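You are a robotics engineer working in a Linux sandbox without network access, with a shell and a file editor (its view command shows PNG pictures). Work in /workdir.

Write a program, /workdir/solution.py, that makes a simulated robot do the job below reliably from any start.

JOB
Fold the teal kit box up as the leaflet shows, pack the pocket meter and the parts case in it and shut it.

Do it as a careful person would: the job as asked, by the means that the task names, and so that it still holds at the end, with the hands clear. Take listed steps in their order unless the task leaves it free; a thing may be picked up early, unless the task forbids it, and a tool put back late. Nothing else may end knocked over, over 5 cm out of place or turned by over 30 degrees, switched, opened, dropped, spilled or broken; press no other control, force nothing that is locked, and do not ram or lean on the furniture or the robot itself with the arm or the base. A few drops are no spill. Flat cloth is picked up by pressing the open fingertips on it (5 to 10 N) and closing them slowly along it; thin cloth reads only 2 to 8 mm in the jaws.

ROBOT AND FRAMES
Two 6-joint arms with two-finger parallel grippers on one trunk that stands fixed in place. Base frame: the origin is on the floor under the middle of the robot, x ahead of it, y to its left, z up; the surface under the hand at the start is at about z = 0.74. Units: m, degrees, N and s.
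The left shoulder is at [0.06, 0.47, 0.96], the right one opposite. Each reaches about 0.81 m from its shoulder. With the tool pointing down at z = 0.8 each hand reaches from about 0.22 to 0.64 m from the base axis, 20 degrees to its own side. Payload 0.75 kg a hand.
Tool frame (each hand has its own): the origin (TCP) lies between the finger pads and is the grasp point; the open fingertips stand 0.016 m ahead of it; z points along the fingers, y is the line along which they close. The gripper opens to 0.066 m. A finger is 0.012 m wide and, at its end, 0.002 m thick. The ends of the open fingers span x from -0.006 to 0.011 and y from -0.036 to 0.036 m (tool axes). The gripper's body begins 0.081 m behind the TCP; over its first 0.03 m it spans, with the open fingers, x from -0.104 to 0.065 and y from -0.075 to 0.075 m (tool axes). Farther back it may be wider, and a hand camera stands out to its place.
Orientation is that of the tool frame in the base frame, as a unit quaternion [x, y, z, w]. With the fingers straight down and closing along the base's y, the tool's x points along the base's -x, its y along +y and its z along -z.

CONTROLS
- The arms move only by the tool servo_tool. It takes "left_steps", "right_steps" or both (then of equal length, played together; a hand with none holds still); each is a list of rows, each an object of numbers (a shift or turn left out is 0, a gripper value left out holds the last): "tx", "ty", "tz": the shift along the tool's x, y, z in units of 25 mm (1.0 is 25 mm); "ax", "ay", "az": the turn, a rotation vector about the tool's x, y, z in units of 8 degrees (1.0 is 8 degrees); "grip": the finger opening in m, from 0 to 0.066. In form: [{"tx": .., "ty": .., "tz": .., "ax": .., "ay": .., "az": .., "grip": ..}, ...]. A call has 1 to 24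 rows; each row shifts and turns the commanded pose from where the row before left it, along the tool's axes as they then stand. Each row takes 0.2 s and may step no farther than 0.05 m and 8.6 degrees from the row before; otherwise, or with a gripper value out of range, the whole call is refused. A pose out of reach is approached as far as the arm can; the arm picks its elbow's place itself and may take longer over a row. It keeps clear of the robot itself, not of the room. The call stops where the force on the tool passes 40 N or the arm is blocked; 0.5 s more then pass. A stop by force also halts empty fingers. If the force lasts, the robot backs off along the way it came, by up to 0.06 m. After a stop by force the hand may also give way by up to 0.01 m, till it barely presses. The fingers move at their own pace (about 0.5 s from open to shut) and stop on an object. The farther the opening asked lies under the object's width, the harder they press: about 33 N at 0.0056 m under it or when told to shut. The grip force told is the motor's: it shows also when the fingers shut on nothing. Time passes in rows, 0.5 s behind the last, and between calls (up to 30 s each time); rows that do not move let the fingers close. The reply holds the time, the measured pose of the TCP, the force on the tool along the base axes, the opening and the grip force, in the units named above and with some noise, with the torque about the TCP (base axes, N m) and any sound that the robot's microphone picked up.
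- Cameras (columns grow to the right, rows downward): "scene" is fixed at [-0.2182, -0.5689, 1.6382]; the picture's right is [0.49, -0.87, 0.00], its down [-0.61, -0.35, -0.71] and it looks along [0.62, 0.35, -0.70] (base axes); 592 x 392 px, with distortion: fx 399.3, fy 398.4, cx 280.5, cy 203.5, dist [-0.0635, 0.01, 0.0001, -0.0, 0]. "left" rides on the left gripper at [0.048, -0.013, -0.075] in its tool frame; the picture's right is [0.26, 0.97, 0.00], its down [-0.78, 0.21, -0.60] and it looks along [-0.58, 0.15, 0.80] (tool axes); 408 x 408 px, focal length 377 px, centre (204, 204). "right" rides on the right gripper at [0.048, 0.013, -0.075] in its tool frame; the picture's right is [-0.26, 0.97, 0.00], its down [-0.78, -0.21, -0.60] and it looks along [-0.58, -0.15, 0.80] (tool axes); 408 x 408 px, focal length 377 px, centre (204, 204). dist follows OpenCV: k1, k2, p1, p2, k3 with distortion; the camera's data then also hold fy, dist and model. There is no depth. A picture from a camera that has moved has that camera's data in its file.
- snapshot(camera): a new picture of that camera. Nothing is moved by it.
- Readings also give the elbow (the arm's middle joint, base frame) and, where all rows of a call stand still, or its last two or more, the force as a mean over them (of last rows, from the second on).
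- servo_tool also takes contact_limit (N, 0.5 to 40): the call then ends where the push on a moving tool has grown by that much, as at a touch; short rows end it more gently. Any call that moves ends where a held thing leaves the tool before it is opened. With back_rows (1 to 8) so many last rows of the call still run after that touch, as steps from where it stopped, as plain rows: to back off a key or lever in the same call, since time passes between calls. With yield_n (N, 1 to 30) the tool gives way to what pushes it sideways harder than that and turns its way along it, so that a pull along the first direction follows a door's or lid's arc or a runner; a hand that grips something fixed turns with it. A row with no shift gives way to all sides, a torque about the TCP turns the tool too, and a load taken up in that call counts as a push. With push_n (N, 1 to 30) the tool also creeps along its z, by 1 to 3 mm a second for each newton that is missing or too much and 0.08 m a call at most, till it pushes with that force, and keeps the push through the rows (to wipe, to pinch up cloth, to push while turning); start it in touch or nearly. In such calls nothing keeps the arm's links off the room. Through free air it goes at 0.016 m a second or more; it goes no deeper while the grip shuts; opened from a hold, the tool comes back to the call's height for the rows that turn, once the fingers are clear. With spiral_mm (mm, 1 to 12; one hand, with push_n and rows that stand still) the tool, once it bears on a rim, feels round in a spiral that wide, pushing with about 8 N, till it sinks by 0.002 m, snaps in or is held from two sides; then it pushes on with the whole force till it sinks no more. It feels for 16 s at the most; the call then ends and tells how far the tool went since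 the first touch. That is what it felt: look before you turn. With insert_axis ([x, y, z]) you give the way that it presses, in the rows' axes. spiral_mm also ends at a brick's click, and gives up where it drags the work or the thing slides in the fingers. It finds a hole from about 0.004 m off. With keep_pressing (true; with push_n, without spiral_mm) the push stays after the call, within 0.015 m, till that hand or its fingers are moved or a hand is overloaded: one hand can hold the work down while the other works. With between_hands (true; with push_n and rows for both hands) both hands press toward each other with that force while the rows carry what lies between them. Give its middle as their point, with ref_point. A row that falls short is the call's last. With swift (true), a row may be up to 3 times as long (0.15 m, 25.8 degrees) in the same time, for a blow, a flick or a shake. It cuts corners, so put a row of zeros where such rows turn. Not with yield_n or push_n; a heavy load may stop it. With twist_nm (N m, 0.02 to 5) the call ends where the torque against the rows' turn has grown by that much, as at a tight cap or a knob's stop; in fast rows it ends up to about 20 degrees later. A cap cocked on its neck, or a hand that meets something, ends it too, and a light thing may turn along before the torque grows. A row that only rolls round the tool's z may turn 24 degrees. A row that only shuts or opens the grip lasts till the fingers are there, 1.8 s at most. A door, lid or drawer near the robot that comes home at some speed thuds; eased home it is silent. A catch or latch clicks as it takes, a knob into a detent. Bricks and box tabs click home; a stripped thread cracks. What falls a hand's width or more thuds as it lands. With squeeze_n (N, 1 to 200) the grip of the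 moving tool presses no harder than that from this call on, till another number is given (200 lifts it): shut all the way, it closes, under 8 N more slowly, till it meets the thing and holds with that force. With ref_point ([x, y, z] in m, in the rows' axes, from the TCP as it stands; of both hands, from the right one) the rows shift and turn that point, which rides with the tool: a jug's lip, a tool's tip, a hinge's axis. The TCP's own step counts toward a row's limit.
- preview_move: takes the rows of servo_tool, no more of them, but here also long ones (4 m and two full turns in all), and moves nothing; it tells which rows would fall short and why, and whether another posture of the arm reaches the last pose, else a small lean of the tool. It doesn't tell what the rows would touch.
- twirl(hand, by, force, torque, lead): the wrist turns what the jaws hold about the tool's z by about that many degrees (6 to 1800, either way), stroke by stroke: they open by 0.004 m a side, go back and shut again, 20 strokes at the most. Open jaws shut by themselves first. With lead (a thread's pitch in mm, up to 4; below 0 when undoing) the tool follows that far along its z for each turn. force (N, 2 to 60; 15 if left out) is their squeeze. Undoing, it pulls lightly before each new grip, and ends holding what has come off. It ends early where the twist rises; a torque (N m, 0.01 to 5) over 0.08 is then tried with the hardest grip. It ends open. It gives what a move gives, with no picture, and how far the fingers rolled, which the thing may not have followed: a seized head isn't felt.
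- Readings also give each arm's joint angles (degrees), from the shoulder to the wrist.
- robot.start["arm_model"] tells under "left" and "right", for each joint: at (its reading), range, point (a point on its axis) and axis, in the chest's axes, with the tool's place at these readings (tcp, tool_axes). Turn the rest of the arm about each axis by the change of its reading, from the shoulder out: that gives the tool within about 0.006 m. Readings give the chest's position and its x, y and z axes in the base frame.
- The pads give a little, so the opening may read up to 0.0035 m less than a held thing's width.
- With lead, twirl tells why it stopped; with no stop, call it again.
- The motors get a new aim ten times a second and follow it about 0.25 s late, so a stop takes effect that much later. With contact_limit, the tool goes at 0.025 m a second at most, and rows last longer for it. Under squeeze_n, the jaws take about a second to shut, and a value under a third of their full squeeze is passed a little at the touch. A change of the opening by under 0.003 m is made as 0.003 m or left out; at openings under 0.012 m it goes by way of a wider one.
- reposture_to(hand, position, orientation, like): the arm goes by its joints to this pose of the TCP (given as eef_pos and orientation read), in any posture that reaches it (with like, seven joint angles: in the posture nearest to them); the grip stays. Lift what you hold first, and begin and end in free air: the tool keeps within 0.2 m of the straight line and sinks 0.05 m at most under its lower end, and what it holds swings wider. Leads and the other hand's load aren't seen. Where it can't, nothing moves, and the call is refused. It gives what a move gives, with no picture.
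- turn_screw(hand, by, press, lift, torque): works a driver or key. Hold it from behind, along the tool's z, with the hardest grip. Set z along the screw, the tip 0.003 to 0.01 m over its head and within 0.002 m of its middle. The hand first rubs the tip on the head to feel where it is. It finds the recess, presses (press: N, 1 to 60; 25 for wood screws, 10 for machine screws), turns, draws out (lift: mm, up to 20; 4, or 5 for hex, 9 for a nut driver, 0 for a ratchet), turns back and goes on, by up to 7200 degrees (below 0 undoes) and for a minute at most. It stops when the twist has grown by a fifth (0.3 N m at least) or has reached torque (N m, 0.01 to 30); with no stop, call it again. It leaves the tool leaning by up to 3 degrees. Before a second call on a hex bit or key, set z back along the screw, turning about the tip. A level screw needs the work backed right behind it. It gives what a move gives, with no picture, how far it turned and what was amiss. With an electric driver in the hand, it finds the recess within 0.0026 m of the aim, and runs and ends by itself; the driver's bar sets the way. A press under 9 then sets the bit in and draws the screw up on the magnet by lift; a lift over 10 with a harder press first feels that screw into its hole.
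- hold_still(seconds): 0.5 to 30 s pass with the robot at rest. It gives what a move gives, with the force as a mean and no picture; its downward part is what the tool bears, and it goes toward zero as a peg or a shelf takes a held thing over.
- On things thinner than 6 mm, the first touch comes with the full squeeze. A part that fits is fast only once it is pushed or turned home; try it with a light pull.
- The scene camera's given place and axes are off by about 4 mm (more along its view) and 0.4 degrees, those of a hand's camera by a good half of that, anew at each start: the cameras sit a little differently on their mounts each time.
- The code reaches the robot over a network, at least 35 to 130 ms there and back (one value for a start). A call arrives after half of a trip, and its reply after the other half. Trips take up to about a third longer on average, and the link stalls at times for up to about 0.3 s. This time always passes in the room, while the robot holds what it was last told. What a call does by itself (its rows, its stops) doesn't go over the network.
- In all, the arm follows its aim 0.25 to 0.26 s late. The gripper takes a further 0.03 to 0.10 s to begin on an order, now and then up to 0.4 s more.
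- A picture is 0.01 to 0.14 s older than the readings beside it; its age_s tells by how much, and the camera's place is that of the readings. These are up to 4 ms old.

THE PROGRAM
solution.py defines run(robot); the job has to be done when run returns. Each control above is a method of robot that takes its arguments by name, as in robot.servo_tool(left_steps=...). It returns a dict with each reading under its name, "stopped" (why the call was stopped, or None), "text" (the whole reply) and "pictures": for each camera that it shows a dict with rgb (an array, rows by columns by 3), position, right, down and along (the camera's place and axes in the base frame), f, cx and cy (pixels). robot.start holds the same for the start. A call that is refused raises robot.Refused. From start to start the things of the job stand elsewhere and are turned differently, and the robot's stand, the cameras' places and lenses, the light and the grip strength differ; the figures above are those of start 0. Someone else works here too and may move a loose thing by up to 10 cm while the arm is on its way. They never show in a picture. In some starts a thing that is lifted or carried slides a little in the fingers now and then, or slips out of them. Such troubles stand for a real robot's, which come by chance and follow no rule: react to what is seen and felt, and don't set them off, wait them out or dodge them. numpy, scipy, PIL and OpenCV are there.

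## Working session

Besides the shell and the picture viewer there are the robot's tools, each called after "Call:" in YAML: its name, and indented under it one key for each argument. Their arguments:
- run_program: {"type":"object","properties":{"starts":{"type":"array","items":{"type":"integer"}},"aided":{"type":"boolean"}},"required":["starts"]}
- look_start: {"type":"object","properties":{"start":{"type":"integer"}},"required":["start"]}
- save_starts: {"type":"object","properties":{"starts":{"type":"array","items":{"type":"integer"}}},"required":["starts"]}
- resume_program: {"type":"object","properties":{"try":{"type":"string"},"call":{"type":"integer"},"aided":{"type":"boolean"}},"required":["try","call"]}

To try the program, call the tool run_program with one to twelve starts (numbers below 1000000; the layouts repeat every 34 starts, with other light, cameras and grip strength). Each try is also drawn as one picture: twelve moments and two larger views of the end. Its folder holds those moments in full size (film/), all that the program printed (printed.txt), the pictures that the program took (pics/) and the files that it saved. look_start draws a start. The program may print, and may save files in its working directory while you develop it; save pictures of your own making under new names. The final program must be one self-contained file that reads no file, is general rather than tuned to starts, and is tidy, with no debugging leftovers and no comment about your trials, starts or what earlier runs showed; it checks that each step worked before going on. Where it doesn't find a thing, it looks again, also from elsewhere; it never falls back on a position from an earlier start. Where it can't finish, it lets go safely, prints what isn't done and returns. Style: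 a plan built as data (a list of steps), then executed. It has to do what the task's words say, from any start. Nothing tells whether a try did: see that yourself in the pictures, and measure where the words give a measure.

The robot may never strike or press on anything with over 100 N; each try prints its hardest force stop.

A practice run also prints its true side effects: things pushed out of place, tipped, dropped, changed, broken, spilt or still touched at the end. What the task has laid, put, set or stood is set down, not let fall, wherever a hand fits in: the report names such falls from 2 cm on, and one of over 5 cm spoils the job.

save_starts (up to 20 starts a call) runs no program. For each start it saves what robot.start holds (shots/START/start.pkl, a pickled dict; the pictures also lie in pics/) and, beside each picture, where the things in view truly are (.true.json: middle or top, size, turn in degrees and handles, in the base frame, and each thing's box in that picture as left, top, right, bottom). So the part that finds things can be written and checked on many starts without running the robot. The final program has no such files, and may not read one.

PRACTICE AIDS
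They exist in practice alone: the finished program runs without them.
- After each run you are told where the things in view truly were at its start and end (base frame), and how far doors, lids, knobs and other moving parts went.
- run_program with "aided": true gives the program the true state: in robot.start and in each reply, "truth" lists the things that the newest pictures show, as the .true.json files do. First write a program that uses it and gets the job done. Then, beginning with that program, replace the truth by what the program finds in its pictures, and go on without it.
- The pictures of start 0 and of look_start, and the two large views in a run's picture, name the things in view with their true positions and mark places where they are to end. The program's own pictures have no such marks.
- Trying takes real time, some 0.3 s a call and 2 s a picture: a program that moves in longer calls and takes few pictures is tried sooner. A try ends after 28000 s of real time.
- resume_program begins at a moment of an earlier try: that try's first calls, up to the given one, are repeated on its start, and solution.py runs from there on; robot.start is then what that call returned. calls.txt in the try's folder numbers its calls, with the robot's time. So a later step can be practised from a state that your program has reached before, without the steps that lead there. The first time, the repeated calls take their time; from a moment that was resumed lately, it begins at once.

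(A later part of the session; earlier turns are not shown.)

Call:
run_program:
  starts: [3,4,5,6,7,8]
  aided: true

```text
start 3: the program ran to its end; ended at 1559 s after 563 calls; force stops 5, the hardest at 40 N; side effects: none; picture: runs/057_start3/film.png
truly, at the start (base frame, m): teal kit box middle [0.354, 0.154, 0.741], turned -168.0 degrees; pocket meter middle [0.407, 0.42, 0.748], turned 84.0 degrees; teal kit box inside top [0.354, 0.153, 0.743], turned -168.0 degrees; teal kit box lid middle [0.398, -0.058, 0.741], turned to 0.0 degrees (shut 90.0, open 0.0); teal kit box right lid wing middle [0.3, -0.082, 0.741], turned to 0.0 degrees (shut 90.0, open 0.0); teal kit box back wall middle [0.376, 0.045, 0.741], turned to -0.0 degrees (shut 90.0, open 0.0); teal kit box right back ear middle [0.268, 0.023, 0.741], turned to 0.0 degrees (shut 90.0, open 0.0); teal kit box lid flap middle [0.418, -0.158, 0.741], turned to 0.0 degrees (shut 90.0, open 0.0); teal kit box left lid wing middle [0.497, -0.041, 0.741], turned to 0.0 degrees (shut 90.0, open 0.0); teal kit box left back ear middle [0.485, 0.069, 0.741], turned to 0.0 degrees (shut 90.0, open 0.0); teal kit box left front ear middle [0.44, 0.287, 0.741], turned to -0.0 degrees (shut 90.0, open 0.0); teal kit box inner wall middle [0.32, 0.318, 0.741], turned to 0.0 degrees (shut 90.0, open 0.0); teal kit box wall top middle [0.325, 0.291, 0.741], turned to -0.0 degrees (shut 90.0, open 0.0); teal kit box right side middle [0.245, 0.132, 0.741], turned to 0.0 degrees (shut 90.0, open 0.0); teal kit box front wall middle [0.331, 0.263, 0.741], turned to -0.0 degrees (shut 90.0, open 0.0); box leaflet middle [0.658, 0.028, 0.873], turned -101.0 degrees
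truly, at the end (base frame, m): teal kit box middle [0.386, 0.166, 0.741], turned 178.0 degrees; pocket meter middle [0.396, 0.203, 0.751], turned 89.0 degrees; teal kit box inside top [0.386, 0.165, 0.743], turned 178.0 degrees; parts case middle [0.391, 0.131, 0.751], turned 89.0 degrees; teal kit box wall top middle [0.388, 0.25, 0.791], turned to 84.4 degrees (shut 90.0, open 0.0); teal kit box front wall middle [0.389, 0.253, 0.766], turned to 89.4 degrees (shut 90.0, open 0.0); teal kit box inner wall middle [0.388, 0.246, 0.767], turned to 94.7 degrees (shut 90.0, open 0.0); teal kit box right side middle [0.299, 0.169, 0.766], turned to 90.0 degrees (shut 90.0, open 0.0); teal kit box lid flap middle [0.383, 0.07, 0.945], turned to 80.9 degrees (shut 90.0, open 0.0); teal kit box right lid wing middle [0.3, 0.07, 0.863], turned to 87.9 degrees (shut 90.0, open 0.0); teal kit box left side middle [0.473, 0.164, 0.766], turned to 89.0 degrees (shut 90.0, open 0.0); teal kit box lid middle [0.382, 0.049, 0.86], turned to 41.3 degrees (shut 90.0, open 0.0); teal kit box right back ear middle [0.324, 0.085, 0.766], turned to 89.1 degrees (shut 90.0, open 0.0); orange pulley middle [0.301, 0.575, 0.762], turned 180.0 degrees; teal kit box left lid wing middle [0.468, 0.065, 0.863], turned to 79.2 degrees (shut 90.0, open 0.0); pulley rest middle [0.3, 0.575, 0.745], turned -90.0 degrees
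truly, parts that move: teal kit box lid turns from 90 (shut) to 0 (open) degrees: 0 at the start, -0.2 to 73.5 on the way, 41.3 at the end; teal kit box right lid wing turns from 90 (shut) to 0 (open) degrees: 0 at the start, 0 to 148 on the way, 87.9 at the end; teal kit box back wall turns from 90 (shut) to 0 (open) degrees: -0 at the start, -2.9 to 90.5 on the way, 59.8 at the end; teal kit box right back ear turns from 90 (shut) to 0 (open) degrees: 0 at the start, -27.9 to 151.8 on the way, 89.1 at the end; teal kit box lid flap turns from 90 (shut) to 0 (open) degrees: 0 at the start, -19 to 136.2 on the way, 80.9 at the end; teal kit box left lid wing turns from 90 (shut) to 0 (open) degrees: 0 at the start, -0.3 to 145.2 on the way, 79.2 at the end; teal kit box left back ear turns from 90 (shut) to 0 (open) degrees: 0 at the start, -27.9 to 149.5 on the way, 88.8 at the end; teal kit box left front ear turns from 90 (shut) to 0 (open) degrees: -0 at the start, -27.9 to 151.5 on the way, 89.6 at the end

start 4: the program ran to its end; ended at 871 s after 313 calls; force stops 0; side effects: none; picture: runs/057_start4/film.png
truly, at the start (base frame, m): teal kit box middle [0.385, 0.005, 0.742], turned 153.0 degrees; pocket meter middle [0.394, 0.318, 0.748], turned 79.0 degrees; teal kit box inside top [0.384, 0.003, 0.743], turned 153.0 degrees; parts case middle [0.532, -0.318, 0.748], turned 147.0 degrees; teal kit box left lid wing middle [0.374, -0.238, 0.741], turned to 0.0 degrees (shut 90.0, open 0.0); teal kit box left back ear middle [0.433, -0.144, 0.742], turned to -0.0 degrees (shut 90.0, open 0.0); teal kit box lid middle [0.286, -0.189, 0.741], turned to 0.1 degrees (shut 90.0, open 0.0); teal kit box back wall middle [0.334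, -0.094, 0.742], turned to -0.1 degrees (shut 90.0, open 0.0); teal kit box lid flap middle [0.239, -0.279, 0.741], turned to -0.0 degrees (shut 90.0, open 0.0); teal kit box left side middle [0.484, -0.046, 0.742], turned to -0.0 degrees (shut 90.0, open 0.0); teal kit box right lid wing middle [0.194, -0.145, 0.741], turned to 0.0 degrees (shut 90.0, open 0.0); teal kit box right back ear middle [0.235, -0.043, 0.742], turned to -0.0 degrees (shut 90.0, open 0.0); teal kit box right side middle [0.286, 0.055, 0.742], turned to -0.0 degrees (shut 90.0, open 0.0); teal kit box right front ear middle [0.337, 0.155, 0.742], turned to 0.0 degrees (shut 90.0, open 0.0); teal kit box front wall middle [0.435, 0.104, 0.742], turned to 0.0 degrees (shut 90.0, open 0.0); teal kit box wall top middle [0.448, 0.129, 0.742], turned to 0.0 degrees (shut 90.0, open 0.0)
truly, at the end (base frame, m): teal kit box middle [0.373, 0.024, 0.742], turned -178.0 degrees; pocket meter middle [0.542, 0.351, 0.748], turned 90.0 degrees; teal kit box inside top [0.373, 0.022, 0.743], turned -178.0 degrees; parts case middle [0.532, -0.318, 0.748], turned 147.0 degrees; teal kit box lid flap middle [0.382, -0.295, 0.742], turned to 0.2 degrees (shut 90.0, open 0.0); orange pulley middle [0.401, 0.475, 0.762], turned 180.0 degrees; teal kit box lid middle [0.379, -0.194, 0.741], turned to 0.2 degrees (shut 90.0, open 0.0); teal kit box right lid wing middle [0.278, -0.2, 0.742], turned to 0.5 degrees (shut 90.0, open 0.0); teal kit box inner wall middle [0.368, 0.19, 0.742], turned to 0.1 degrees (shut 90.0, open 0.0); pulley rest middle [0.4, 0.475, 0.745], turned -90.0 degrees; teal kit box wall top middle [0.368, 0.163, 0.742], turned to -0.2 degrees (shut 90.0, open 0.0); teal kit box left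 lid wing middle [0.48, -0.194, 0.742], turned to 0.1 degrees (shut 90.0, open 0.0); teal kit box front wall middle [0.369, 0.135, 0.742], turned to 0.1 degrees (shut 90.0, open 0.0); teal kit box right front ear middle [0.311, 0.105, 0.768], turned to 90.6 degrees (shut 90.0, open 0.0); teal kit box left front ear middle [0.433, 0.11, 0.771], turned to 88.0 degrees (shut 90.0, open 0.0); teal kit box right back ear middle [0.282, -0.089, 0.766], turned to -12.6 degrees (shut 90.0, open 0.0)
truly, parts that move: teal kit box left lid wing turns from 90 (shut) to 0 (open) degrees: 0 at the start, 0 to 0.2 on the way, 0.1 at the end; teal kit box left back ear turns from 90 (shut) to 0 (open) degrees: -0 at the start, -26.3 to 0.1 on the way, -11.3 at the end; teal kit box lid turns from 90 (shut) to 0 (open) degrees: 0.1 at the start, -0.1 to 4 on the way, 0.2 at the end; teal kit box back wall turns from 90 (shut) to 0 (open) degrees: -0.1 at the start, -4 to 0.5 on the way, -0.2 at the end; teal kit box lid flap turns from 90 (shut) to 0 (open) degrees: -0 at the start, -0 to 0.2 on the way, 0.2 at the end; teal kit box left side turns from 90 (shut) to 0 (open) degrees: -0 at the start, -0 to 145.6 on the way, 78.3 at the end; teal kit box right lid wing turns from 90 (shut) to 0 (open) degrees: 0 at the start, 0 to 0.6 on the way, 0.5 at the end; teal kit box right back ear turns from 90 (shut) to 0 (open) degrees: -0 at the start, -27.9 to -0 on the way, -12.6 at the end

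start 5: the program ran to its end; ended at 1036 s after 382 calls; force stops 4, the hardest at 40 N; side effects: none; picture: runs/057_start5/film.png
truly, at the start (base frame, m): teal kit box middle [0.342, -0.006, 0.741], turned 163.0 degrees; pocket meter middle [0.462, 0.326, 0.748], turned 92.0 degrees; parts case middle [0.43, -0.354, 0.748], turned 90.0 degrees; teal kit box inner wall middle [0.392, 0.153, 0.741], turned to -0.0 degrees (shut 90.0, open 0.0); teal kit box wall top middle [0.384, 0.127, 0.741], turned to -0.0 degrees (shut 90.0, open 0.0); teal kit box front wall middle [0.376, 0.1, 0.741], turned to -0.0 degrees (shut 90.0, open 0.0); teal kit box left front ear middle [0.482, 0.068, 0.741], turned to -0.0 degrees (shut 90.0, open 0.0); teal kit box back wall middle [0.309, -0.112, 0.741], turned to -0.0 degrees (shut 90.0, open 0.0); teal kit box left back ear middle [0.415, -0.145, 0.741], turned to 0.0 degrees (shut 90.0, open 0.0); teal kit box lid middle [0.277, -0.213, 0.741], turned to 0.0 degrees (shut 90.0, open 0.0); teal kit box left lid wing middle [0.372, -0.247, 0.741], turned to 0.0 degrees (shut 90.0, open 0.0); teal kit box right back ear middle [0.203, -0.078, 0.741], turned to 0.0 degrees (shut 90.0, open 0.0); teal kit box right side middle [0.236, 0.027, 0.741], turned to 0.0 degrees (shut 90.0, open 0.0); teal kit box left side middle [0.448, -0.039, 0.741], turned to 0.0 degrees (shut 90.0, open 0.0); teal kit box right lid wing middle [0.18, -0.186, 0.741], turned to 0.0 degrees (shut 90.0, open 0.0); teal kit box lid flap middle [0.247, -0.31, 0.741], turned to 0.0 degrees (shut 90.0, open 0.0)
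truly, at the end (base frame, m): teal kit box middle [0.375, -0.001, 0.741], turned -176.0 degrees; pocket meter middle [0.527, 0.371, 0.748], turned 0.0 degrees; teal kit box inside top [0.375, -0.003, 0.743], turned -176.0 degrees; parts case middle [0.499, -0.367, 0.748], turned 180.0 degrees; teal kit box lid flap middle [0.399, -0.319, 0.743], turned to 0.5 degrees (shut 90.0, open 0.0); teal kit box right lid wing middle [0.291, -0.228, 0.742], turned to 0.2 degrees (shut 90.0, open 0.0); teal kit box lid middle [0.391, -0.218, 0.742], turned to -1.1 degrees (shut 90.0, open 0.0); teal kit box wall top middle [0.367, 0.116, 0.783], turned to 44.2 degrees (shut 90.0, open 0.0); teal kit box inner wall middle [0.368, 0.094, 0.796], turned to 61.6 degrees (shut 90.0, open 0.0); teal kit box left lid wing middle [0.492, -0.214, 0.742], turned to 0.3 degrees (shut 90.0, open 0.0); teal kit box front wall middle [0.368, 0.101, 0.76], turned to 49.9 degrees (shut 90.0, open 0.0); teal kit box right back ear middle [0.322, -0.091, 0.766], turned to 84.9 degrees (shut 90.0, open 0.0); teal kit box back wall middle [0.383, -0.112, 0.742], turned to 1.0 degrees (shut 90.0, open 0.0); teal kit box right front ear middle [0.312, 0.078, 0.766], turned to 89.9 degrees (shut 90.0, open 0.0); teal kit box left back ear middle [0.441, -0.082, 0.767], turned to 84.2 degrees (shut 90.0, open 0.0); teal kit box right side middle [0.289, -0.007, 0.766], turned to 89.2 degrees (shut 90.0, open 0.0)
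truly, parts that move: teal kit box inner wall turns from 90 (shut) to 0 (open) degrees: -0 at the start, -0.8 to 112 on the way, 61.6 at the end; teal kit box wall top turns from 90 (shut) to 0 (open) degrees: -0 at the start, -0.7 to 98.4 on the way, 44.2 at the end; teal kit box front wall turns from 90 (shut) to 0 (open) degrees: -0 at the start, -1.4 to 91.1 on the way, 49.9 at the end; teal kit box left front ear turns from 90 (shut) to 0 (open) degrees: -0 at the start, -28.1 to 150.5 on the way, 88.4 at the end; teal kit box back wall turns from 90 (shut) to 0 (open) degrees: -0 at the start, -1.3 to 10.7 on the way, 1 at the end; teal kit box left back ear turns from 90 (shut) to 0 (open) degrees: 0 at the start, -28 to 150.1 on the way, 84.2 at the end; teal kit box lid turns from 90 (shut) to 0 (open) degrees: 0 at the start, -1.4 to 5.4 on the way, -1.1 at the end; teal kit box left lid wing turns from 90 (shut) to 0 (open) degrees: 0 at the start, 0 to 0.3 on the way, 0.3 at the end

start 6: the program ran to its end; ended at 601 s after 224 calls; force stops 0; side effects: none; picture: runs/057_start6/film.png
truly, at the start (base frame, m): teal kit box middle [0.382, -0.028, 0.741], turned -169.0 degrees; pocket meter middle [0.553, 0.288, 0.748], turned -118.0 degrees; teal kit box inside top [0.382, -0.03, 0.743], turned -169.0 degrees; parts case middle [0.375, -0.41, 0.75], turned -45.0 degrees; teal kit box inner wall middle [0.351, 0.135, 0.741], turned to 0.0 degrees (shut 90.0, open 0.0); teal kit box wall top middle [0.356, 0.108, 0.741], turned to 0.0 degrees (shut 90.0, open 0.0); teal kit box front wall middle [0.361, 0.081, 0.741], turned to 0.0 degrees (shut 90.0, open 0.0); teal kit box left front ear middle [0.47, 0.103, 0.741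], turned to -0.0 degrees (shut 90.0, open 0.0); teal kit box right front ear middle [0.252, 0.061, 0.742], turned to 0.0 degrees (shut 90.0, open 0.0); teal kit box left side middle [0.491, -0.008, 0.741], turned to -0.0 degrees (shut 90.0, open 0.0); teal kit box right side middle [0.272, -0.049, 0.741], turned to 0.0 degrees (shut 90.0, open 0.0); teal kit box right back ear middle [0.293, -0.158, 0.741], turned to 0.0 degrees (shut 90.0, open 0.0); teal kit box right lid wing middle [0.323, -0.264, 0.742], turned to 0.0 degrees (shut 90.0, open 0.0); teal kit box back wall middle [0.402, -0.138, 0.741], turned to -0.0 degrees (shut 90.0, open 0.0); teal kit box lid middle [0.422, -0.242, 0.742], turned to 0.0 degrees (shut 90.0, open 0.0); teal kit box left back ear middle [0.511, -0.117, 0.741], turned to 0.0 degrees (shut 90.0, open 0.0)
truly, at the end (base frame, m): teal kit box middle [0.399, 0.098, 0.742], turned -179.0 degrees; pocket meter middle [0.553, 0.288, 0.748], turned -118.0 degrees; teal kit box inside top [0.399, 0.097, 0.743], turned -179.0 degrees; parts case middle [0.542, -0.419, 0.748], turned -90.0 degrees; teal kit box inner wall middle [0.397, 0.265, 0.742], turned to 0.0 degrees (shut 90.0, open 0.0); teal kit box wall top middle [0.397, 0.237, 0.742], turned to 0.2 degrees (shut 90.0, open 0.0); teal kit box right front ear middle [0.286, 0.21, 0.742], turned to 0.0 degrees (shut 90.0, open 0.0); teal kit box lid flap middle [0.402, -0.22, 0.742], turned to 0.3 degrees (shut 90.0, open 0.0); orange pulley middle [0.401, 0.475, 0.762], turned 180.0 degrees; teal kit box front wall middle [0.397, 0.21, 0.742], turned to 0.0 degrees (shut 90.0, open 0.0); pulley rest middle [0.4, 0.475, 0.745], turned -90.0 degrees; teal kit box right lid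 wing middle [0.3, -0.123, 0.742], turned to 0.2 degrees (shut 90.0, open 0.0); teal kit box left front ear middle [0.508, 0.212, 0.742], turned to 0.0 degrees (shut 90.0, open 0.0); teal kit box lid middle [0.401, -0.119, 0.741], turned to 0.0 degrees (shut 90.0, open 0.0); blue thumb nut middle [0.35, 0.56, 0.747], turned -90.0 degrees; teal kit box right side middle [0.287, 0.097, 0.742], turned to 0.0 degrees (shut 90.0, open 0.0)
truly, parts that move: teal kit box inner wall turns from 90 (shut) to 0 (open) degrees: 0 at the start, 0 to 0 on the way, 0 at the end; teal kit box wall top turns from 90 (shut) to 0 (open) degrees: 0 at the start, 0 to 0.2 on the way, 0.2 at the end; teal kit box front wall turns from 90 (shut) to 0 (open) degrees: 0 at the start, 0 to 0 on the way, 0 at the end; teal kit box left front ear turns from 90 (shut) to 0 (open) degrees: -0 at the start, -0 to -0 on the way, 0 at the end; teal kit box right front ear turns from 90 (shut) to 0 (open) degrees: 0 at the start, 0 to 0 on the way, 0 at the end; teal kit box left side turns from 90 (shut) to 0 (open) degrees: -0 at the start, -0 to 0.1 on the way, 0.1 at the end; teal kit box right side turns from 90 (shut) to 0 (open) degrees: 0 at the start, 0 to 0 on the way, 0 at the end; teal kit box right back ear turns from 90 (shut) to 0 (open) degrees: 0 at the start, 0 to 0 on the way, 0 at the end

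start 7: the program ran to its end; ended at 888 s after 318 calls; force stops 0; side effects: none; picture: runs/057_start7/film.png
truly, at the start (base frame, m): teal kit box middle [0.389, 0.043, 0.741], turned -160.0 degrees; pocket meter middle [0.345, 0.347, 0.748], turned 38.0 degrees; teal kit box inside top [0.39, 0.042, 0.743], turned -160.0 degrees; parts case middle [0.527, -0.348, 0.748], turned 2.0 degrees; teal kit box inner wall middle [0.333, 0.2, 0.741], turned to 0.0 degrees (shut 90.0, open 0.0); teal kit box wall top middle [0.342, 0.174, 0.741], turned to -0.0 degrees (shut 90.0, open 0.0); teal kit box right back ear middle [0.323, -0.098, 0.741], turned to 0.0 degrees (shut 90.0, open 0.0); teal kit box front wall middle [0.351, 0.148, 0.741], turned to -0.0 degrees (shut 90.0, open 0.0); teal kit box right lid wing middle [0.37, -0.198, 0.741], turned to 0.0 degrees (shut 90.0, open 0.0); teal kit box left front ear middle [0.455, 0.187, 0.741], turned to -0.0 degrees (shut 90.0, open 0.0); teal kit box back wall middle [0.427, -0.061, 0.741], turned to -0.0 degrees (shut 90.0, open 0.0); teal kit box lid middle [0.464, -0.161, 0.741], turned to 0.0 degrees (shut 90.0, open 0.0); teal kit box right front ear middle [0.247, 0.111, 0.741], turned to -0.0 degrees (shut 90.0, open 0.0); teal kit box right side middle [0.285, 0.006, 0.741], turned to 0.0 degrees (shut 90.0, open 0.0); teal kit box left side middle [0.494, 0.081, 0.741], turned to 0.0 degrees (shut 90.0, open 0.0); teal kit box lid flap middle [0.498, -0.256, 0.741], turned to 0.0 degrees (shut 90.0, open 0.0)
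truly, at the end (base frame, m): teal kit box middle [0.372, 0.019, 0.742], turned -179.0 degrees; pocket meter middle [0.521, 0.376, 0.748], turned 180.0 degrees; teal kit box inside top [0.372, 0.017, 0.743], turned -179.0 degrees; parts case middle [0.527, -0.348, 0.748], turned 2.0 degrees; teal kit box lid flap middle [0.375, -0.3, 0.742], turned to 0.2 degrees (shut 90.0, open 0.0); teal kit box right lid wing middle [0.273, -0.202, 0.742], turned to 0.2 degrees (shut 90.0, open 0.0); teal kit box lid middle [0.374, -0.198, 0.741], turned to 0.1 degrees (shut 90.0, open 0.0); teal kit box inner wall middle [0.37, 0.186, 0.741], turned to 0.1 degrees (shut 90.0, open 0.0); teal kit box wall top middle [0.37, 0.158, 0.742], turned to -0.1 degrees (shut 90.0, open 0.0); orange pulley middle [0.401, 0.525, 0.762], turned 180.0 degrees; teal kit box left lid wing middle [0.475, -0.2, 0.742], turned to 0.2 degrees (shut 90.0, open 0.0); teal kit box front wall middle [0.371, 0.13, 0.742], turned to 0.1 degrees (shut 90.0, open 0.0); pulley rest middle [0.4, 0.525, 0.745], turned -90.0 degrees; teal kit box right front ear middle [0.311, 0.102, 0.769], turned to 90.3 degrees (shut 90.0, open 0.0); teal kit box right back ear middle [0.28, -0.092, 0.766], turned to -7.6 degrees (shut 90.0, open 0.0); teal kit box left front ear middle [0.433, 0.104, 0.771], turned to 88.6 degrees (shut 90.0, open 0.0)
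truly, parts that move: teal kit box inner wall turns from 90 (shut) to 0 (open) degrees: 0 at the start, 0 to 0.2 on the way, 0.1 at the end; teal kit box wall top turns from 90 (shut) to 0 (open) degrees: -0 at the start, -0.2 to 0.3 on the way, -0.1 at the end; teal kit box right back ear turns from 90 (shut) to 0 (open) degrees: 0 at the start, -19.9 to 0 on the way, -7.6 at the end; teal kit box front wall turns from 90 (shut) to 0 (open) degrees: -0 at the start, -0 to 0.3 on the way, 0.1 at the end; teal kit box right lid wing turns from 90 (shut) to 0 (open) degrees: 0 at the start, 0 to 0.3 on the way, 0.2 at the end; teal kit box left front ear turns from 90 (shut) to 0 (open) degrees: -0 at the start, -19.5 to 149 on the way, 88.6 at the end; teal kit box back wall turns from 90 (shut) to 0 (open) degrees: -0 at the start, -4 to 0.1 on the way, -0.2 at the end; teal kit box lid turns from 90 (shut) to 0 (open) degrees: 0 at the start, -0.1 to 3.8 on the way, 0.1 at the end

start 8: the program ran to its end; ended at 1384 s after 512 calls; force stops 4, the hardest at 40 N; side effects: none; picture: runs/057_start8/film.png
truly, at the start (base frame, m): teal kit box middle [0.393, 0.009, 0.741], turned -155.0 degrees; pocket meter middle [0.495, 0.344, 0.748], turned 0.0 degrees; teal kit box inside top [0.394, 0.008, 0.743], turned -155.0 degrees; parts case middle [0.341, -0.35, 0.748], turned -139.0 degrees; teal kit box back wall middle [0.44, -0.091, 0.741], turned to -0.0 degrees (shut 90.0, open 0.0); teal kit box right back ear middle [0.34, -0.138, 0.741], turned to 0.0 degrees (shut 90.0, open 0.0); teal kit box right lid wing middle [0.395, -0.233, 0.741], turned to 0.0 degrees (shut 90.0, open 0.0); teal kit box lid middle [0.485, -0.187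, 0.741], turned to 0.0 degrees (shut 90.0, open 0.0); teal kit box front wall middle [0.346, 0.11, 0.741], turned to -0.0 degrees (shut 90.0, open 0.0); teal kit box right side middle [0.292, -0.038, 0.741], turned to 0.0 degrees (shut 90.0, open 0.0); teal kit box wall top middle [0.334, 0.135, 0.741], turned to -0.0 degrees (shut 90.0, open 0.0); teal kit box inner wall middle [0.322, 0.16, 0.741], turned to 0.0 degrees (shut 90.0, open 0.0); teal kit box left back ear middle [0.54, -0.044, 0.741], turned to 0.0 degrees (shut 90.0, open 0.0); teal kit box right front ear middle [0.245, 0.064, 0.741], turned to -0.0 degrees (shut 90.0, open 0.0); teal kit box left lid wing middle [0.578, -0.147, 0.741], turned to 0.0 degrees (shut 90.0, open 0.0); teal kit box left front ear middle [0.446, 0.158, 0.741], turned to -0.0 degrees (shut 90.0, open 0.0)
truly, at the end (base frame, m): teal kit box middle [0.402, 0.177, 0.741], turned -173.0 degrees; pocket meter middle [0.399, 0.21, 0.751], turned 99.0 degrees; teal kit box inside top [0.402, 0.176, 0.743], turned -173.0 degrees; parts case middle [0.411, 0.149, 0.751], turned -84.0 degrees; teal kit box wall top middle [0.392, 0.26, 0.791], turned to 88.6 degrees (shut 90.0, open 0.0); teal kit box front wall middle [0.392, 0.263, 0.766], turned to 89.4 degrees (shut 90.0, open 0.0); teal kit box inner wall middle [0.393, 0.256, 0.767], turned to 90.5 degrees (shut 90.0, open 0.0); teal kit box right side middle [0.316, 0.167, 0.766], turned to 89.2 degrees (shut 90.0, open 0.0); teal kit box lid flap middle [0.411, 0.097, 0.959], turned to 0.9 degrees (shut 90.0, open 0.0); teal kit box right lid wing middle [0.329, 0.087, 0.859], turned to 87.1 degrees (shut 90.0, open 0.0); orange pulley middle [0.401, 0.525, 0.762],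 turned 180.0 degrees; teal kit box left side middle [0.488, 0.187, 0.766], turned to 89.4 degrees (shut 90.0, open 0.0); pulley rest middle [0.4, 0.525, 0.745], turned -90.0 degrees; teal kit box lid middle [0.413, 0.077, 0.86], turned to 49.7 degrees (shut 90.0, open 0.0); teal kit box left lid wing middle [0.494, 0.106, 0.859], turned to 86.6 degrees (shut 90.0, open 0.0); teal kit box right back ear middle [0.352, 0.087, 0.766], turned to 88.7 degrees (shut 90.0, open 0.0)
truly, parts that move: teal kit box back wall turns from 90 (shut) to 0 (open) degrees: -0 at the start, -1.6 to 90.6 on the way, 51.8 at the end; teal kit box right back ear turns from 90 (shut) to 0 (open) degrees: 0 at the start, -20 to 153.8 on the way, 88.7 at the end; teal kit box right lid wing turns from 90 (shut) to 0 (open) degrees: 0 at the start, 0 to 146 on the way, 87.1 at the end; teal kit box lid turns from 90 (shut) to 0 (open) degrees: 0 at the start, -2.7 to 86.4 on the way, 49.7 at the end; teal kit box front wall turns from 90 (shut) to 0 (open) degrees: -0 at the start, -1.5 to 90.6 on the way, 89.4 at the end; teal kit box right side turns from 90 (shut) to 0 (open) degrees: 0 at the start, 0 to 143.3 on the way, 89.2 at the end; teal kit box wall top turns from 90 (shut) to 0 (open) degrees: -0 at the start, -1.3 to 98.1 on the way, 88.6 at the end; teal kit box inner wall turns from 90 (shut) to 0 (open) degrees: 0 at the start, -0.9 to 108.8 on the way, 90.5 at the end
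```

```bash
cd /workdir; ./s 057 | grep -v 'poor track' | cut -c1-150 | uniq | grep -v '>> .*stopped in row .* passed its limit'
```

```text
== 057_start3
  acts 26:2 28:5
  [8] >> #108 stopped in row 4 (right hand): the force on the tool changed by as much as was asked; the commanded pose now lies on the row's 
  [8] !! prise up the near side: the move was stopped: stopped in row 4 (right hand): the force on the tool changed by as much as was asked
  [8] >> #117 stopped in row 4 (right hand): the force on the tool changed by as much as was asked; the commanded pose now lies on the row's 
  [8] !! prise up the near side: the move was stopped: stopped in row 4 (right hand): the force on the tool changed by as much as was asked
  [11] >> #169 stopped in row 3 (right hand): the force on the tool changed by as much as was asked; the commanded pose now lies on the row's 
  [11] !! prise up the far side: the move was stopped: stopped in row 3 (right hand): the force on the tool changed by as much as was asked;
  [11] >> #178 stopped in row 2 (right hand): the force on the tool changed by as much as was asked; the commanded pose now lies on the row's 
  [11] !! prise up the far side: the move was stopped: stopped in row 2 (right hand): the force on the tool changed by as much as was asked;
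  [11] >> #187 stopped in row 4 (right hand): the force on the tool changed by as much as was asked; the commanded pose now lies on the row's 
  [11] !! prise up the far side: the move was stopped: stopped in row 4 (right hand): the force on the tool changed by as much as was asked;
  [11] >> #196 stopped in row 4 (right hand): the force on the tool changed by as much as was asked; the commanded pose now lies on the row's 
  [11] !! prise up the far side: the move was stopped: stopped in row 4 (right hand): the force on the tool changed by as much as was asked;
  [11] >> #205 stopped in row 6 (right hand): the force on the tool changed by as much as was asked; the commanded pose now lies on the row's 
  [11] !! prise up the far side: the move was stopped: stopped in row 6 (right hand): the force on the tool changed by as much as was asked;
  [11] >> #214 stopped in row 3 (right hand): the force on the tool changed by as much as was asked; the commanded pose now lies on the row's 
  [11] !! prise up the far side: the move was stopped: stopped in row 3 (right hand): the force on the tool changed by as much as was asked;
  [19] >> #340 stopped in row 15 (left hand): the held thing left the tool; the commanded pose is now the measured one
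  [20] >> #355 heard: click, click
  [26] !! pack the pocket meter: the pocket meter is not in the fingers
  [28] !! shut the lid: the move was stopped: stopped in row 12 (right hand): the force on the tool passed its limit at 40 N (the readings a
  [28] !! shut the lid: the move was stopped: stopped in row 12 (right hand): the force on the tool passed its limit at 40 N (the readings a
  [28] !! shut the lid: the move was stopped: stopped in row 12 (right hand): the force on the tool passed its limit at 40 N (the readings a
  [28] !! shut the lid: the move was stopped: stopped in row 12 (right hand): the force on the tool passed its limit at 40 N (the readings a
  [28] !! shut the lid: the move was stopped: stopped in row 24 (right hand): the force on the tool passed its limit at 40 N (the readings a
  [28] !! Not done: shut the lid
  [28] end #563 1558s real 1944s cpu 135s
== 057_start4
  acts 5:2 8:2 16:4
  [5] >> #72 stopped in row 6 (left hand): the force on the tool changed by as much as was asked; the commanded pose now lies on the row's li
  [5] !! slide the blank within reach: the move was stopped: stopped in row 6 (left hand): the force on the tool changed by as much as was
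  [8] >> #103 stopped in row 3 (right hand): the force on the tool changed by as much as was asked; the commanded pose now lies on the row's 
  [8] !! prise up the near side: the move was stopped: stopped in row 3 (right hand): the force on the tool changed by as much as was asked
  [8] >> #112 stopped in row 2 (right hand): the force on the tool changed by as much as was asked; the commanded pose now lies on the row's 
  [8] !! prise up the near side: the move was stopped: stopped in row 2 (right hand): the force on the tool changed by as much as was asked
  [8] >> #121 stopped in row 3 (right hand): the force on the tool changed by as much as was asked; the commanded pose now lies on the row's 
  [8] !! prise up the near side: the move was stopped: stopped in row 3 (right hand): the force on the tool changed by as much as was asked
  [8] >> #130 stopped in row 6 (right hand): the force on the tool changed by as much as was asked; the commanded pose now lies on the row's 
  [8] !! prise up the near side: the move was stopped: stopped in row 6 (right hand): the force on the tool changed by as much as was asked
  [11] >> #190 stopped in row 6 (right hand): the force on the tool changed by as much as was asked; the commanded pose now lies on the row's 
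  [11] !! prise up the far side: the move was stopped: stopped in row 6 (right hand): the force on the tool changed by as much as was asked;
  [16] !! fold in the far back ear: the right hand has no room for a move
  [16] !! Not done: fold in the far back ear; fold in the near back ear; prise up the front; roll the front over the ears; lock the front; p
  [16] end #313 871s real 994s cpu 77s
== 057_start5
  acts 9:2 18:2 19:4
  [8] >> #109 stopped in row 3 (right hand): the force on the tool changed by as much as was asked; the commanded pose now lies on the row's 
  [8] !! prise up the near side: the move was stopped: stopped in row 3 (right hand): the force on the tool changed by as much as was asked
  [8] >> #118 stopped in row 2 (right hand): the force on the tool changed by as much as was asked; the commanded pose now lies on the row's 
  [8] !! prise up the near side: the move was stopped: stopped in row 2 (right hand): the force on the tool changed by as much as was asked
  [11] >> #178 stopped in row 2 (right hand): the force on the tool changed by as much as was asked; the commanded pose now lies on the row's 
  [11] !! prise up the far side: the move was stopped: stopped in row 2 (right hand): the force on the tool changed by as much as was asked;
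  [15] >> #246 left hand out of reach, approached as far as the arm can: row 2 (row 2: joint 6 at its end (1 is at the shoulder); short by 0.0
  [19] >> #316 stopped in row 3 (left hand): the held thing left the tool; the commanded pose is now the measured one
  [19] !! roll the front over the ears: the inner wall has not gone down over the ears
  [19] >> #336 stopped in row 3 (left hand): the held thing left the tool; the commanded pose is now the measured one
  [19] !! roll the front over the ears: the inner wall has not gone down over the ears
  [19] !! the left hand could not draw back: the move was stopped: stopped in row 15 (left hand): the force on the tool passed its limit at
  [19] !! roll the front over the ears: the move was stopped: stopped in row 12 (left hand): the force on the tool passed its limit at 40 N
  [19] !! roll the front over the ears: the move was stopped: stopped in row 2 (right hand): the force on the tool passed its limit at 40 N
  [19] !! the left hand could not draw back: the move was stopped: stopped in row 14 (left hand): the force on the tool passed its limit at
  [19] !! Not done: roll the front over the ears; lock the front; prise up the lid; raise the lid; fold in the far wing; fold in the near wi
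  [19] end #382 1036s real 1318s cpu 90s
== 057_start6
  acts 
  [4] >> #58 stopped in row 4 (right hand): the force on the tool changed by as much as was asked; the commanded pose now lies on the row's l
  [4] !! put the parts case out of the way: the move was stopped: stopped in row 4 (right hand): the force on the tool changed by as much a
  [8] >> #95 stopped in row 3 (right hand): the force on the tool changed by as much as was asked; the commanded pose now lies on the row's l
  [8] !! prise up the near side: the move was stopped: stopped in row 3 (right hand): the force on the tool changed by as much as was asked
  [8] >> #104 stopped in row 3 (right hand): the force on the tool changed by as much as was asked; the commanded pose now lies on the row's 
  [8] !! prise up the near side: the move was stopped: stopped in row 3 (right hand): the force on the tool changed by as much as was asked
  [8] >> #113 stopped in row 3 (right hand): the force on the tool changed by as much as was asked; the commanded pose now lies on the row's 
  [8] !! prise up the near side: the move was stopped: stopped in row 3 (right hand): the force on the tool changed by as much as was asked
  [8] >> #122 stopped in row 3 (right hand): the force on the tool changed by as much as was asked; the commanded pose now lies on the row's 
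  [8] !! prise up the near side: the move was stopped: stopped in row 3 (right hand): the force on the tool changed by as much as was asked
  [8] >> #131 stopped in row 3 (right hand): the force on the tool changed by as much as was asked; the commanded pose now lies on the row's 
  [8] !! prise up the near side: the move was stopped: stopped in row 3 (right hand): the force on the tool changed by as much as was asked
  [8] >> #140 stopped in row 2 (right hand): the force on the tool changed by as much as was asked; the commanded pose now lies on the row's 
  [8] !! prise up the near side: the move was stopped: stopped in row 2 (right hand): the force on the tool changed by as much as was asked
  [8] >> #149 stopped in row 2 (right hand): the force on the tool changed by as much as was asked; the commanded pose now lies on the row's 
  [8] !! prise up the near side: the move was stopped: stopped in row 2 (right hand): the force on the tool changed by as much as was asked
  [8] >> #158 stopped in row 3 (right hand): the force on the tool changed by as much as was asked; the commanded pose now lies on the row's 
  [8] !! prise up the near side: the move was stopped: stopped in row 3 (right hand): the force on the tool changed by as much as was asked
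  [8] >> #167 stopped in row 3 (right hand): the force on the tool changed by as much as was asked; the commanded pose now lies on the row's 
  [8] !! prise up the near side: the move was stopped: stopped in row 3 (right hand): the force on the tool changed by as much as was asked
  [8] >> #176 stopped in row 3 (right hand): the force on the tool changed by as much as was asked; the commanded pose now lies on the row's 
  [8] !! prise up the near side: the move was stopped: stopped in row 3 (right hand): the force on the tool changed by as much as was asked
  [8] >> #185 stopped in row 3 (right hand): the force on the tool changed by as much as was asked; the commanded pose now lies on the row's 
  [8] !! prise up the near side: the move was stopped: stopped in row 3 (right hand): the force on the tool changed by as much as was asked
  [8] >> #194 stopped in row 3 (right hand): the force on the tool changed by as much as was asked; the commanded pose now lies on the row's 
  [8] !! prise up the near side: the move was stopped: stopped in row 3 (right hand): the force on the tool changed by as much as was asked
  [8] >> #203 stopped in row 3 (right hand): the force on the tool changed by as much as was asked; the commanded pose now lies on the row's 
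  [8] !! prise up the near side: the move was stopped: stopped in row 3 (right hand): the force on the tool changed by as much as was asked
  [8] >> #212 stopped in row 3 (right hand): the force on the tool changed by as much as was asked; the commanded pose now lies on the row's 
  [8] !! prise up the near side: the move was stopped: stopped in row 3 (right hand): the force on the tool changed by as much as was asked
  [8] >> #221 stopped in row 3 (right hand): the force on the tool changed by as much as was asked; the commanded pose now lies on the row's 
  [8] !! prise up the near side: the move was stopped: stopped in row 3 (right hand): the force on the tool changed by as much as was asked
  [8] !! Not done: prise up the near side; raise the near side; slide the blank within reach; prise up the far side; raise the far side; sl
  [8] end #224 601s real 638s cpu 58s
== 057_start7
  acts 5:2 11:2 16:4
  [8] >> #114 stopped in row 3 (right hand): the force on the tool changed by as much as was asked; the commanded pose now lies on the row's 
  [8] !! prise up the near side: the move was stopped: stopped in row 3 (right hand): the force on the tool changed by as much as was asked
  [8] >> #123 stopped in row 3 (right hand): the force on the tool changed by as much as was asked; the commanded pose now lies on the row's 
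  [8] !! prise up the near side: the move was stopped: stopped in row 3 (right hand): the force on the tool changed by as much as was asked
  [8] >> #132 stopped in row 4 (right hand): the force on the tool changed by as much as was asked; the commanded pose now lies on the row's 
  [8] !! prise up the near side: the move was stopped: stopped in row 4 (right hand): the force on the tool changed by as much as was asked
  [8] >> #141 stopped in row 3 (right hand): the force on the tool changed by as much as was asked; the commanded pose now lies on the row's 
  [8] !! prise up the near side: the move was stopped: stopped in row 3 (right hand): the force on the tool changed by as much as was asked
  [16] !! fold in the far back ear: the right hand has no room for a move
  [16] !! Not done: fold in the far back ear; fold in the near back ear; prise up the front; roll the front over the ears; lock the front; p
  [16] end #318 888s real 1053s cpu 79s
== 057_start8
  acts 5:2 7:2 18:2 28:5
  [7] !! put the parts case out of the way: the parts case is not in the fingers
  [19] >> #308 heard: click, click
  [28] !! shut the lid: the move was stopped: stopped in row 7 (right hand): the force on the tool passed its limit at 40 N (the readings ar
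  [28] !! shut the lid: the move was stopped: stopped in row 7 (right hand): the force on the tool passed its limit at 40 N (the readings ar
  [28] !! shut the lid: the move was stopped: stopped in row 7 (right hand): the force on the tool passed its limit at 40 N (the readings ar
  [28] !! shut the lid: the move was stopped: stopped in row 6 (right hand): the force on the tool passed its limit at 40 N (the readings ar
  [28] !! Not done: shut the lid
  [28] end #512 1384s real 1755s cpu 123s
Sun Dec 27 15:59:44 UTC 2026
```

```bash
cd /workdir; for k in 4 7; do ./o 057 $k | sed -n '/^13 /,$p' | cut -c1-150| head -24; done; ./o 057 5 | sed -n '/^13 /,$p' | cut -c1-170
```

```text
13 #219 618s slide the blank within reach
   look #221 0.95 pose [350 100] 1.2 err [-2.6 -4.7] -0.8 fs=88 ffe=-11 fbe=1/-11 ns=87 nfe=-15? nbe=4/-13
   act #222
   look #238 0.91 pose [374 21] 0.1 err [-2.2 -3.7] -0.9 fs=81 ffe=-12 ns=87 nfe=-14 nbe=4/-13
14 #238 664s fold in the far front ear
   look #240 0.93 pose [374 22] 0.2 err [-2.3 -2.8] -0.8 fs=80 ffe=-11 ns=87 nfe=-12 nbe=4/-13
   look #247 0.97 pose [373 21] 0.3 err [-4.0 -5.0] -0.7 fs=80 ffe=-11? fbe=1/-11 ns=88 nfe=-13 nbe=4/-13
   act #247
   look #256 0.93 pose [371 22] 0.3 err [-5.3 -3.7] -0.7 fs=78 ffe=88 fbe=1/-11 ns=87 nfe=-13? nbe=4/-13
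15 #256 715s fold in the near front ear
   act #256
   look #264 0.89 pose [366 23] 1.1 err [-5.6 -3.3] -0.9 fs=78 ffe=88 fbe=0/-11 ns=87 nfe=91? nbe=4/-13
16 #264 747s fold in the far back ear
   look #268 0.92 pose [369 24] 1.0 err [-2.7 -1.8] -1.0 fs=78? ffe=89? fbe=-13 ns=86 nfe=91? nbe=-13
   look #275 0.94 pose [370 23] 0.9 err [-1.7 -2.2] -1.1 fs=79 ffe=89 fbe=-12 ns=86 nfe=92 nbe=-13
   act #275
   !! fold in the far back ear: the right hand has no room for a move
   look #279 0.91 pose [370 22] 1.1 err [-2.0 -3.2] -0.9 fs=79? ffe=89? fbe=-12 ns=86 nfe=92? nbe=-13
   look #286 0.91 pose [370 22] 1.1 err [-2.5 -2.7] -0.9 fs=79 ffe=89 fbe=-12 ns=86 nfe=91 nbe=-13
   act #286
   !! fold in the far back ear: the right hand has no room for a move
   look #290 0.94 pose [370 22] 1.1 err [-3.1 -2.4] -0.9 fs=79? ffe=89? fbe=-12 ns=86 nfe=92? nbe=-13
   look #297 0.94 pose [370 22] 1.0 err [-2.8 -1.9] -1.0 fs=79 ffe=90/88 fbe=-12 ns=86 nfe=92 nbe=-13
   act #297
13 #224 632s slide the blank within reach
   look #226 0.91 pose [352 100] 2.0 err [-2.5 1.2] -0.0 fs=86 ffe=-7 fbe=4/-7 ns=87/85 nfe=-11/-8 nbe=-4/-8
   act #227
   look #243 0.88 pose [374 21] 0.0 err [-1.8 2.1] 0.0 fs=81 ffe=-8 fbe=4? ns=86 nfe=-9 nbe=-4/-8
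14 #243 680s fold in the far front ear
   look #245 0.94 pose [374 21] 0.0 err [-2.2 1.9] 0.0 fs=81 ffe=-8 fbe=4? ns=86 nfe=-8 nbe=-4/-8
   look #252 0.90 pose [374 21] -0.0 err [-1.8 0.8] -0.0 fs=80 ffe=-8? fbe=4/-7 ns=86 nfe=-8 nbe=-5/-8
   act #252
   look #261 0.95 pose [373 21] 0.4 err [-2.3 1.4] 0.4 fs=79 ffe=89 fbe=3/-7 ns=86 nfe=-8? nbe=-5/-8
15 #261 731s fold in the near front ear
   act #261
   look #269 0.92 pose [370 22] 1.0 err [-2.2 1.1] -0.0 fs=79 ffe=88 fbe=3/-7 ns=86 nfe=90 nbe=-5?
16 #269 764s fold in the far back ear
   look #273 0.90 pose [370 22] 0.9 err [-1.7 2.1] -0.1 fs=80? ffe=89? fbe=-8 ns=86 nfe=90? nbe=-8
   look #280 0.92 pose [371 23] 1.0 err [-1.4 2.5] -0.0 fs=80 ffe=89 fbe=-8 ns=86 nfe=90 nbe=-8
   act #280
   !! fold in the far back ear: the right hand has no room for a move
   look #284 0.90 pose [371 21] 0.9 err [-1.5 1.2] -0.1 fs=80 ffe=89? fbe=-8 ns=86 nfe=90? nbe=-8
   look #291 0.93 pose [371 21] 0.9 err [-1.4 1.5] -0.1 fs=80 ffe=89 fbe=-8 ns=86 nfe=90 nbe=-8
   act #291
   !! fold in the far back ear: the right hand has no room for a move
   look #295 0.92 pose [370 21] 0.9 err [-1.6 2.0] -0.1 fs=80 ffe=89? fbe=-7 ns=86 nfe=90? nbe=-8
   look #302 0.92 pose [371 21] 0.9 err [-1.4 2.0] -0.1 fs=80 ffe=89 fbe=-7 ns=86 nfe=90 nbe=-8
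   act #302
13 #207 573s slide the blank within reach
   look #209 0.96 pose [353 103] 0.4 err [-2.7 1.9] 0.4 fs=88 ffe=-13 fbe=-0/-13 ns=92 nfe=-31/-29 nbe=0/-29
   act #210
   look #226 0.88 pose [376 19] -0.1 err [-1.3 2.9] 0.9 fs=84 ffe=-14 ns=91 nfe=-31/-29 nbe=0/-29
14 #226 618s fold in the far front ear
   look #228 0.81 pose [375 19] 0.0 err [-2.0 2.6] 1.0 fs=83 ffe=-13 ns=92 nfe=-30 nbe=0/-29
   look #235 0.92 pose [375 18] 0.1 err [-1.9 2.1] 1.1 fs=83 ffe=-13 fbe=-0/-13 ns=92 nfe=-30? nbe=0/-29
   act #235
   look #244 0.91 pose [375 18] -0.0 err [-2.3 2.1] 1.0 fs=83 ffe=90 fbe=-0/-13 ns=92 nfe=-30? nbe=0/-29
15 #244 668s fold in the near front ear
   act #244
   >> #246 left hand out of reach, approached as far as the arm can: row 2 (row 2: joint 6 at its end (1 is at the shoulder); short by 0.004 m and 3.0 degrees)
   look #254 0.88 pose [376 18] -0.1 err [-1.3 2.6] 0.9 fs=83 ffe=90 fbe=-1/-13 ns=92 nfe=92? nbe=0/-29
16 #254 702s fold in the far back ear
   look #258 0.93 pose [375 19] -0.3 err [-1.9 4.4] 0.7 fs=83 ffe=90? fbe=-14 ns=92 nfe=92? nbe=-30
   look #265 0.95 pose [373 21] -0.5 err [-2.7 3.7] 0.5 fs=83 ffe=90 fbe=-13 ns=92 nfe=93 nbe=-30
   act #265
   look #274 0.94 pose [374 21] -0.0 err [-2.5 4.0] 1.0 fs=83 ffe=90 fbe=89 ns=92 nfe=93 nbe=-30
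17 #274 764s fold in the near back ear
   act #274
   look #284 0.97 pose [374 22] 0.2 err [-2.2 3.8] 0.2 fs=83 ffe=90 fbe=90 ns=93 nfe=93 nbe=91
18 #284 798s prise up the front
   look #288 0.97 pose [374 20] 0.2 err [-1.9 2.4] 0.2 fs=83 ffe=90 fbe=90? ns=92 nfe=92 nbe=91
   look #295 0.93 pose [375 19] 0.5 err [-1.4 2.1] 0.5 fs=83 ffe=90 fbe=90 ns=92 nfe=92 nbe=91
   act #295
   look #303 0.95 pose [373 17] 0.6 err [-2.4 2.5] 0.6 fs=83 ffe=90 fbe=90 ns=91 nfe=92 nbe=91
   act #303
   look #311 0.94 pose [374 16] 0.9 err [-2.4 2.9] 0.9 fw=12 fs=83 ffe=90 fbe=90 ns=91 nfe=92 nbe=91
19 #311 856s roll the front over the ears
   act #311
   >> #316 stopped in row 3 (left hand): the held thing left the tool; the commanded pose is now the measured one
   !! roll the front over the ears: the inner wall has not gone down over the ears
   look #325 0.96 pose [372 12] 1.0 err [-1.9 1.6] 0.0 fw=52 wt=51/56 iw=59/57 fs=86/88 ffe=90 fbe=90? ns=92 nfe=92/90 nbe=91?
   look #332 0.96 pose [374 11] 1.3 err [-0.6 1.1] 0.3 fw=51 wt=52/56 iw=61/57 fs=88 ffe=90 fbe=90/87 ns=91 nfe=92/90 nbe=91/89
   act #332
   >> #336 stopped in row 3 (left hand): the held thing left the tool; the commanded pose is now the measured one
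   !! roll the front over the ears: the inner wall has not gone down over the ears
   >> #339 stopped in row 15 (left hand): the force on the tool passed its limit at 40 N (the readings are from after the stop); the commanded pose is now the me
   !! the left hand could not draw back: the move was stopped: stopped in row 15 (left hand): the force on the tool passed its limit at 
   look #345 0.93 pose [371 8] 3.8 err [-0.9 0.9] 0.8 fw=49 wt=49/44 iw=56/62 fs=89 ffe=90 fbe=89? ns=90 nfe=91/89 nbe=91/89
   look #352 0.94 pose [371 8] 4.0 err [-0.7 1.4] 1.0 fw=49 wt=49/44 iw=57/62 fs=89 ffe=90 fbe=89/87 ns=91 nfe=91/89 nbe=91/89
   act #352
   >> #355 stopped in row 12 (left hand): the force on the tool passed its limit at 40 N (the readings are from after the stop); the commanded pose is now the me
   !! roll the front over the ears: the move was stopped: stopped in row 12 (left hand): the force on the tool passed its limit at 40 N 
   look #362 0.93 pose [372 4] 3.9 err [-1.7 2.0] 0.9 fw=51 wt=50/45 iw=56/59 fs=86/83 ffe=90 fbe=89? ns=89 nfe=91 nbe=91/85
   look #369 0.93 pose [373 3] 4.0 err [-0.7 1.3] 1.0 fw=51 wt=51/45 iw=54/59 fs=85/83 ffe=90 fbe=89/84 ns=89 nfe=91 nbe=91/85
   act #369
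   >> #374 stopped in row 2 (right hand): the force on the tool passed its limit at 40 N (the readings are from after the stop); the commanded pose is now the me
   !! roll the front over the ears: the move was stopped: stopped in row 2 (right hand): the force on the tool passed its limit at 40 N 
   >> #375 stopped in row 14 (left hand): the force on the tool passed its limit at 40 N (the readings are from after the stop); the commanded pose is now the me
   !! the left hand could not draw back: the move was stopped: stopped in row 14 (left hand): the force on the tool passed its limit at 
   look #381 0.94 pose [375 -1] 4.6 err [-0.4 0.1] 0.6 fw=49 wt=50/44 iw=55/62 fs=88 ffe=90 fbe=88? ns=89 nfe=91 nbe=91/85
   !! Not done: roll the front over the ears; lock the front; prise up the lid; raise the lid; fold in the far wing; fold in the near wi
end #382 1036s real 1318s cpu 90s
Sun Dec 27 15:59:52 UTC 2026
```

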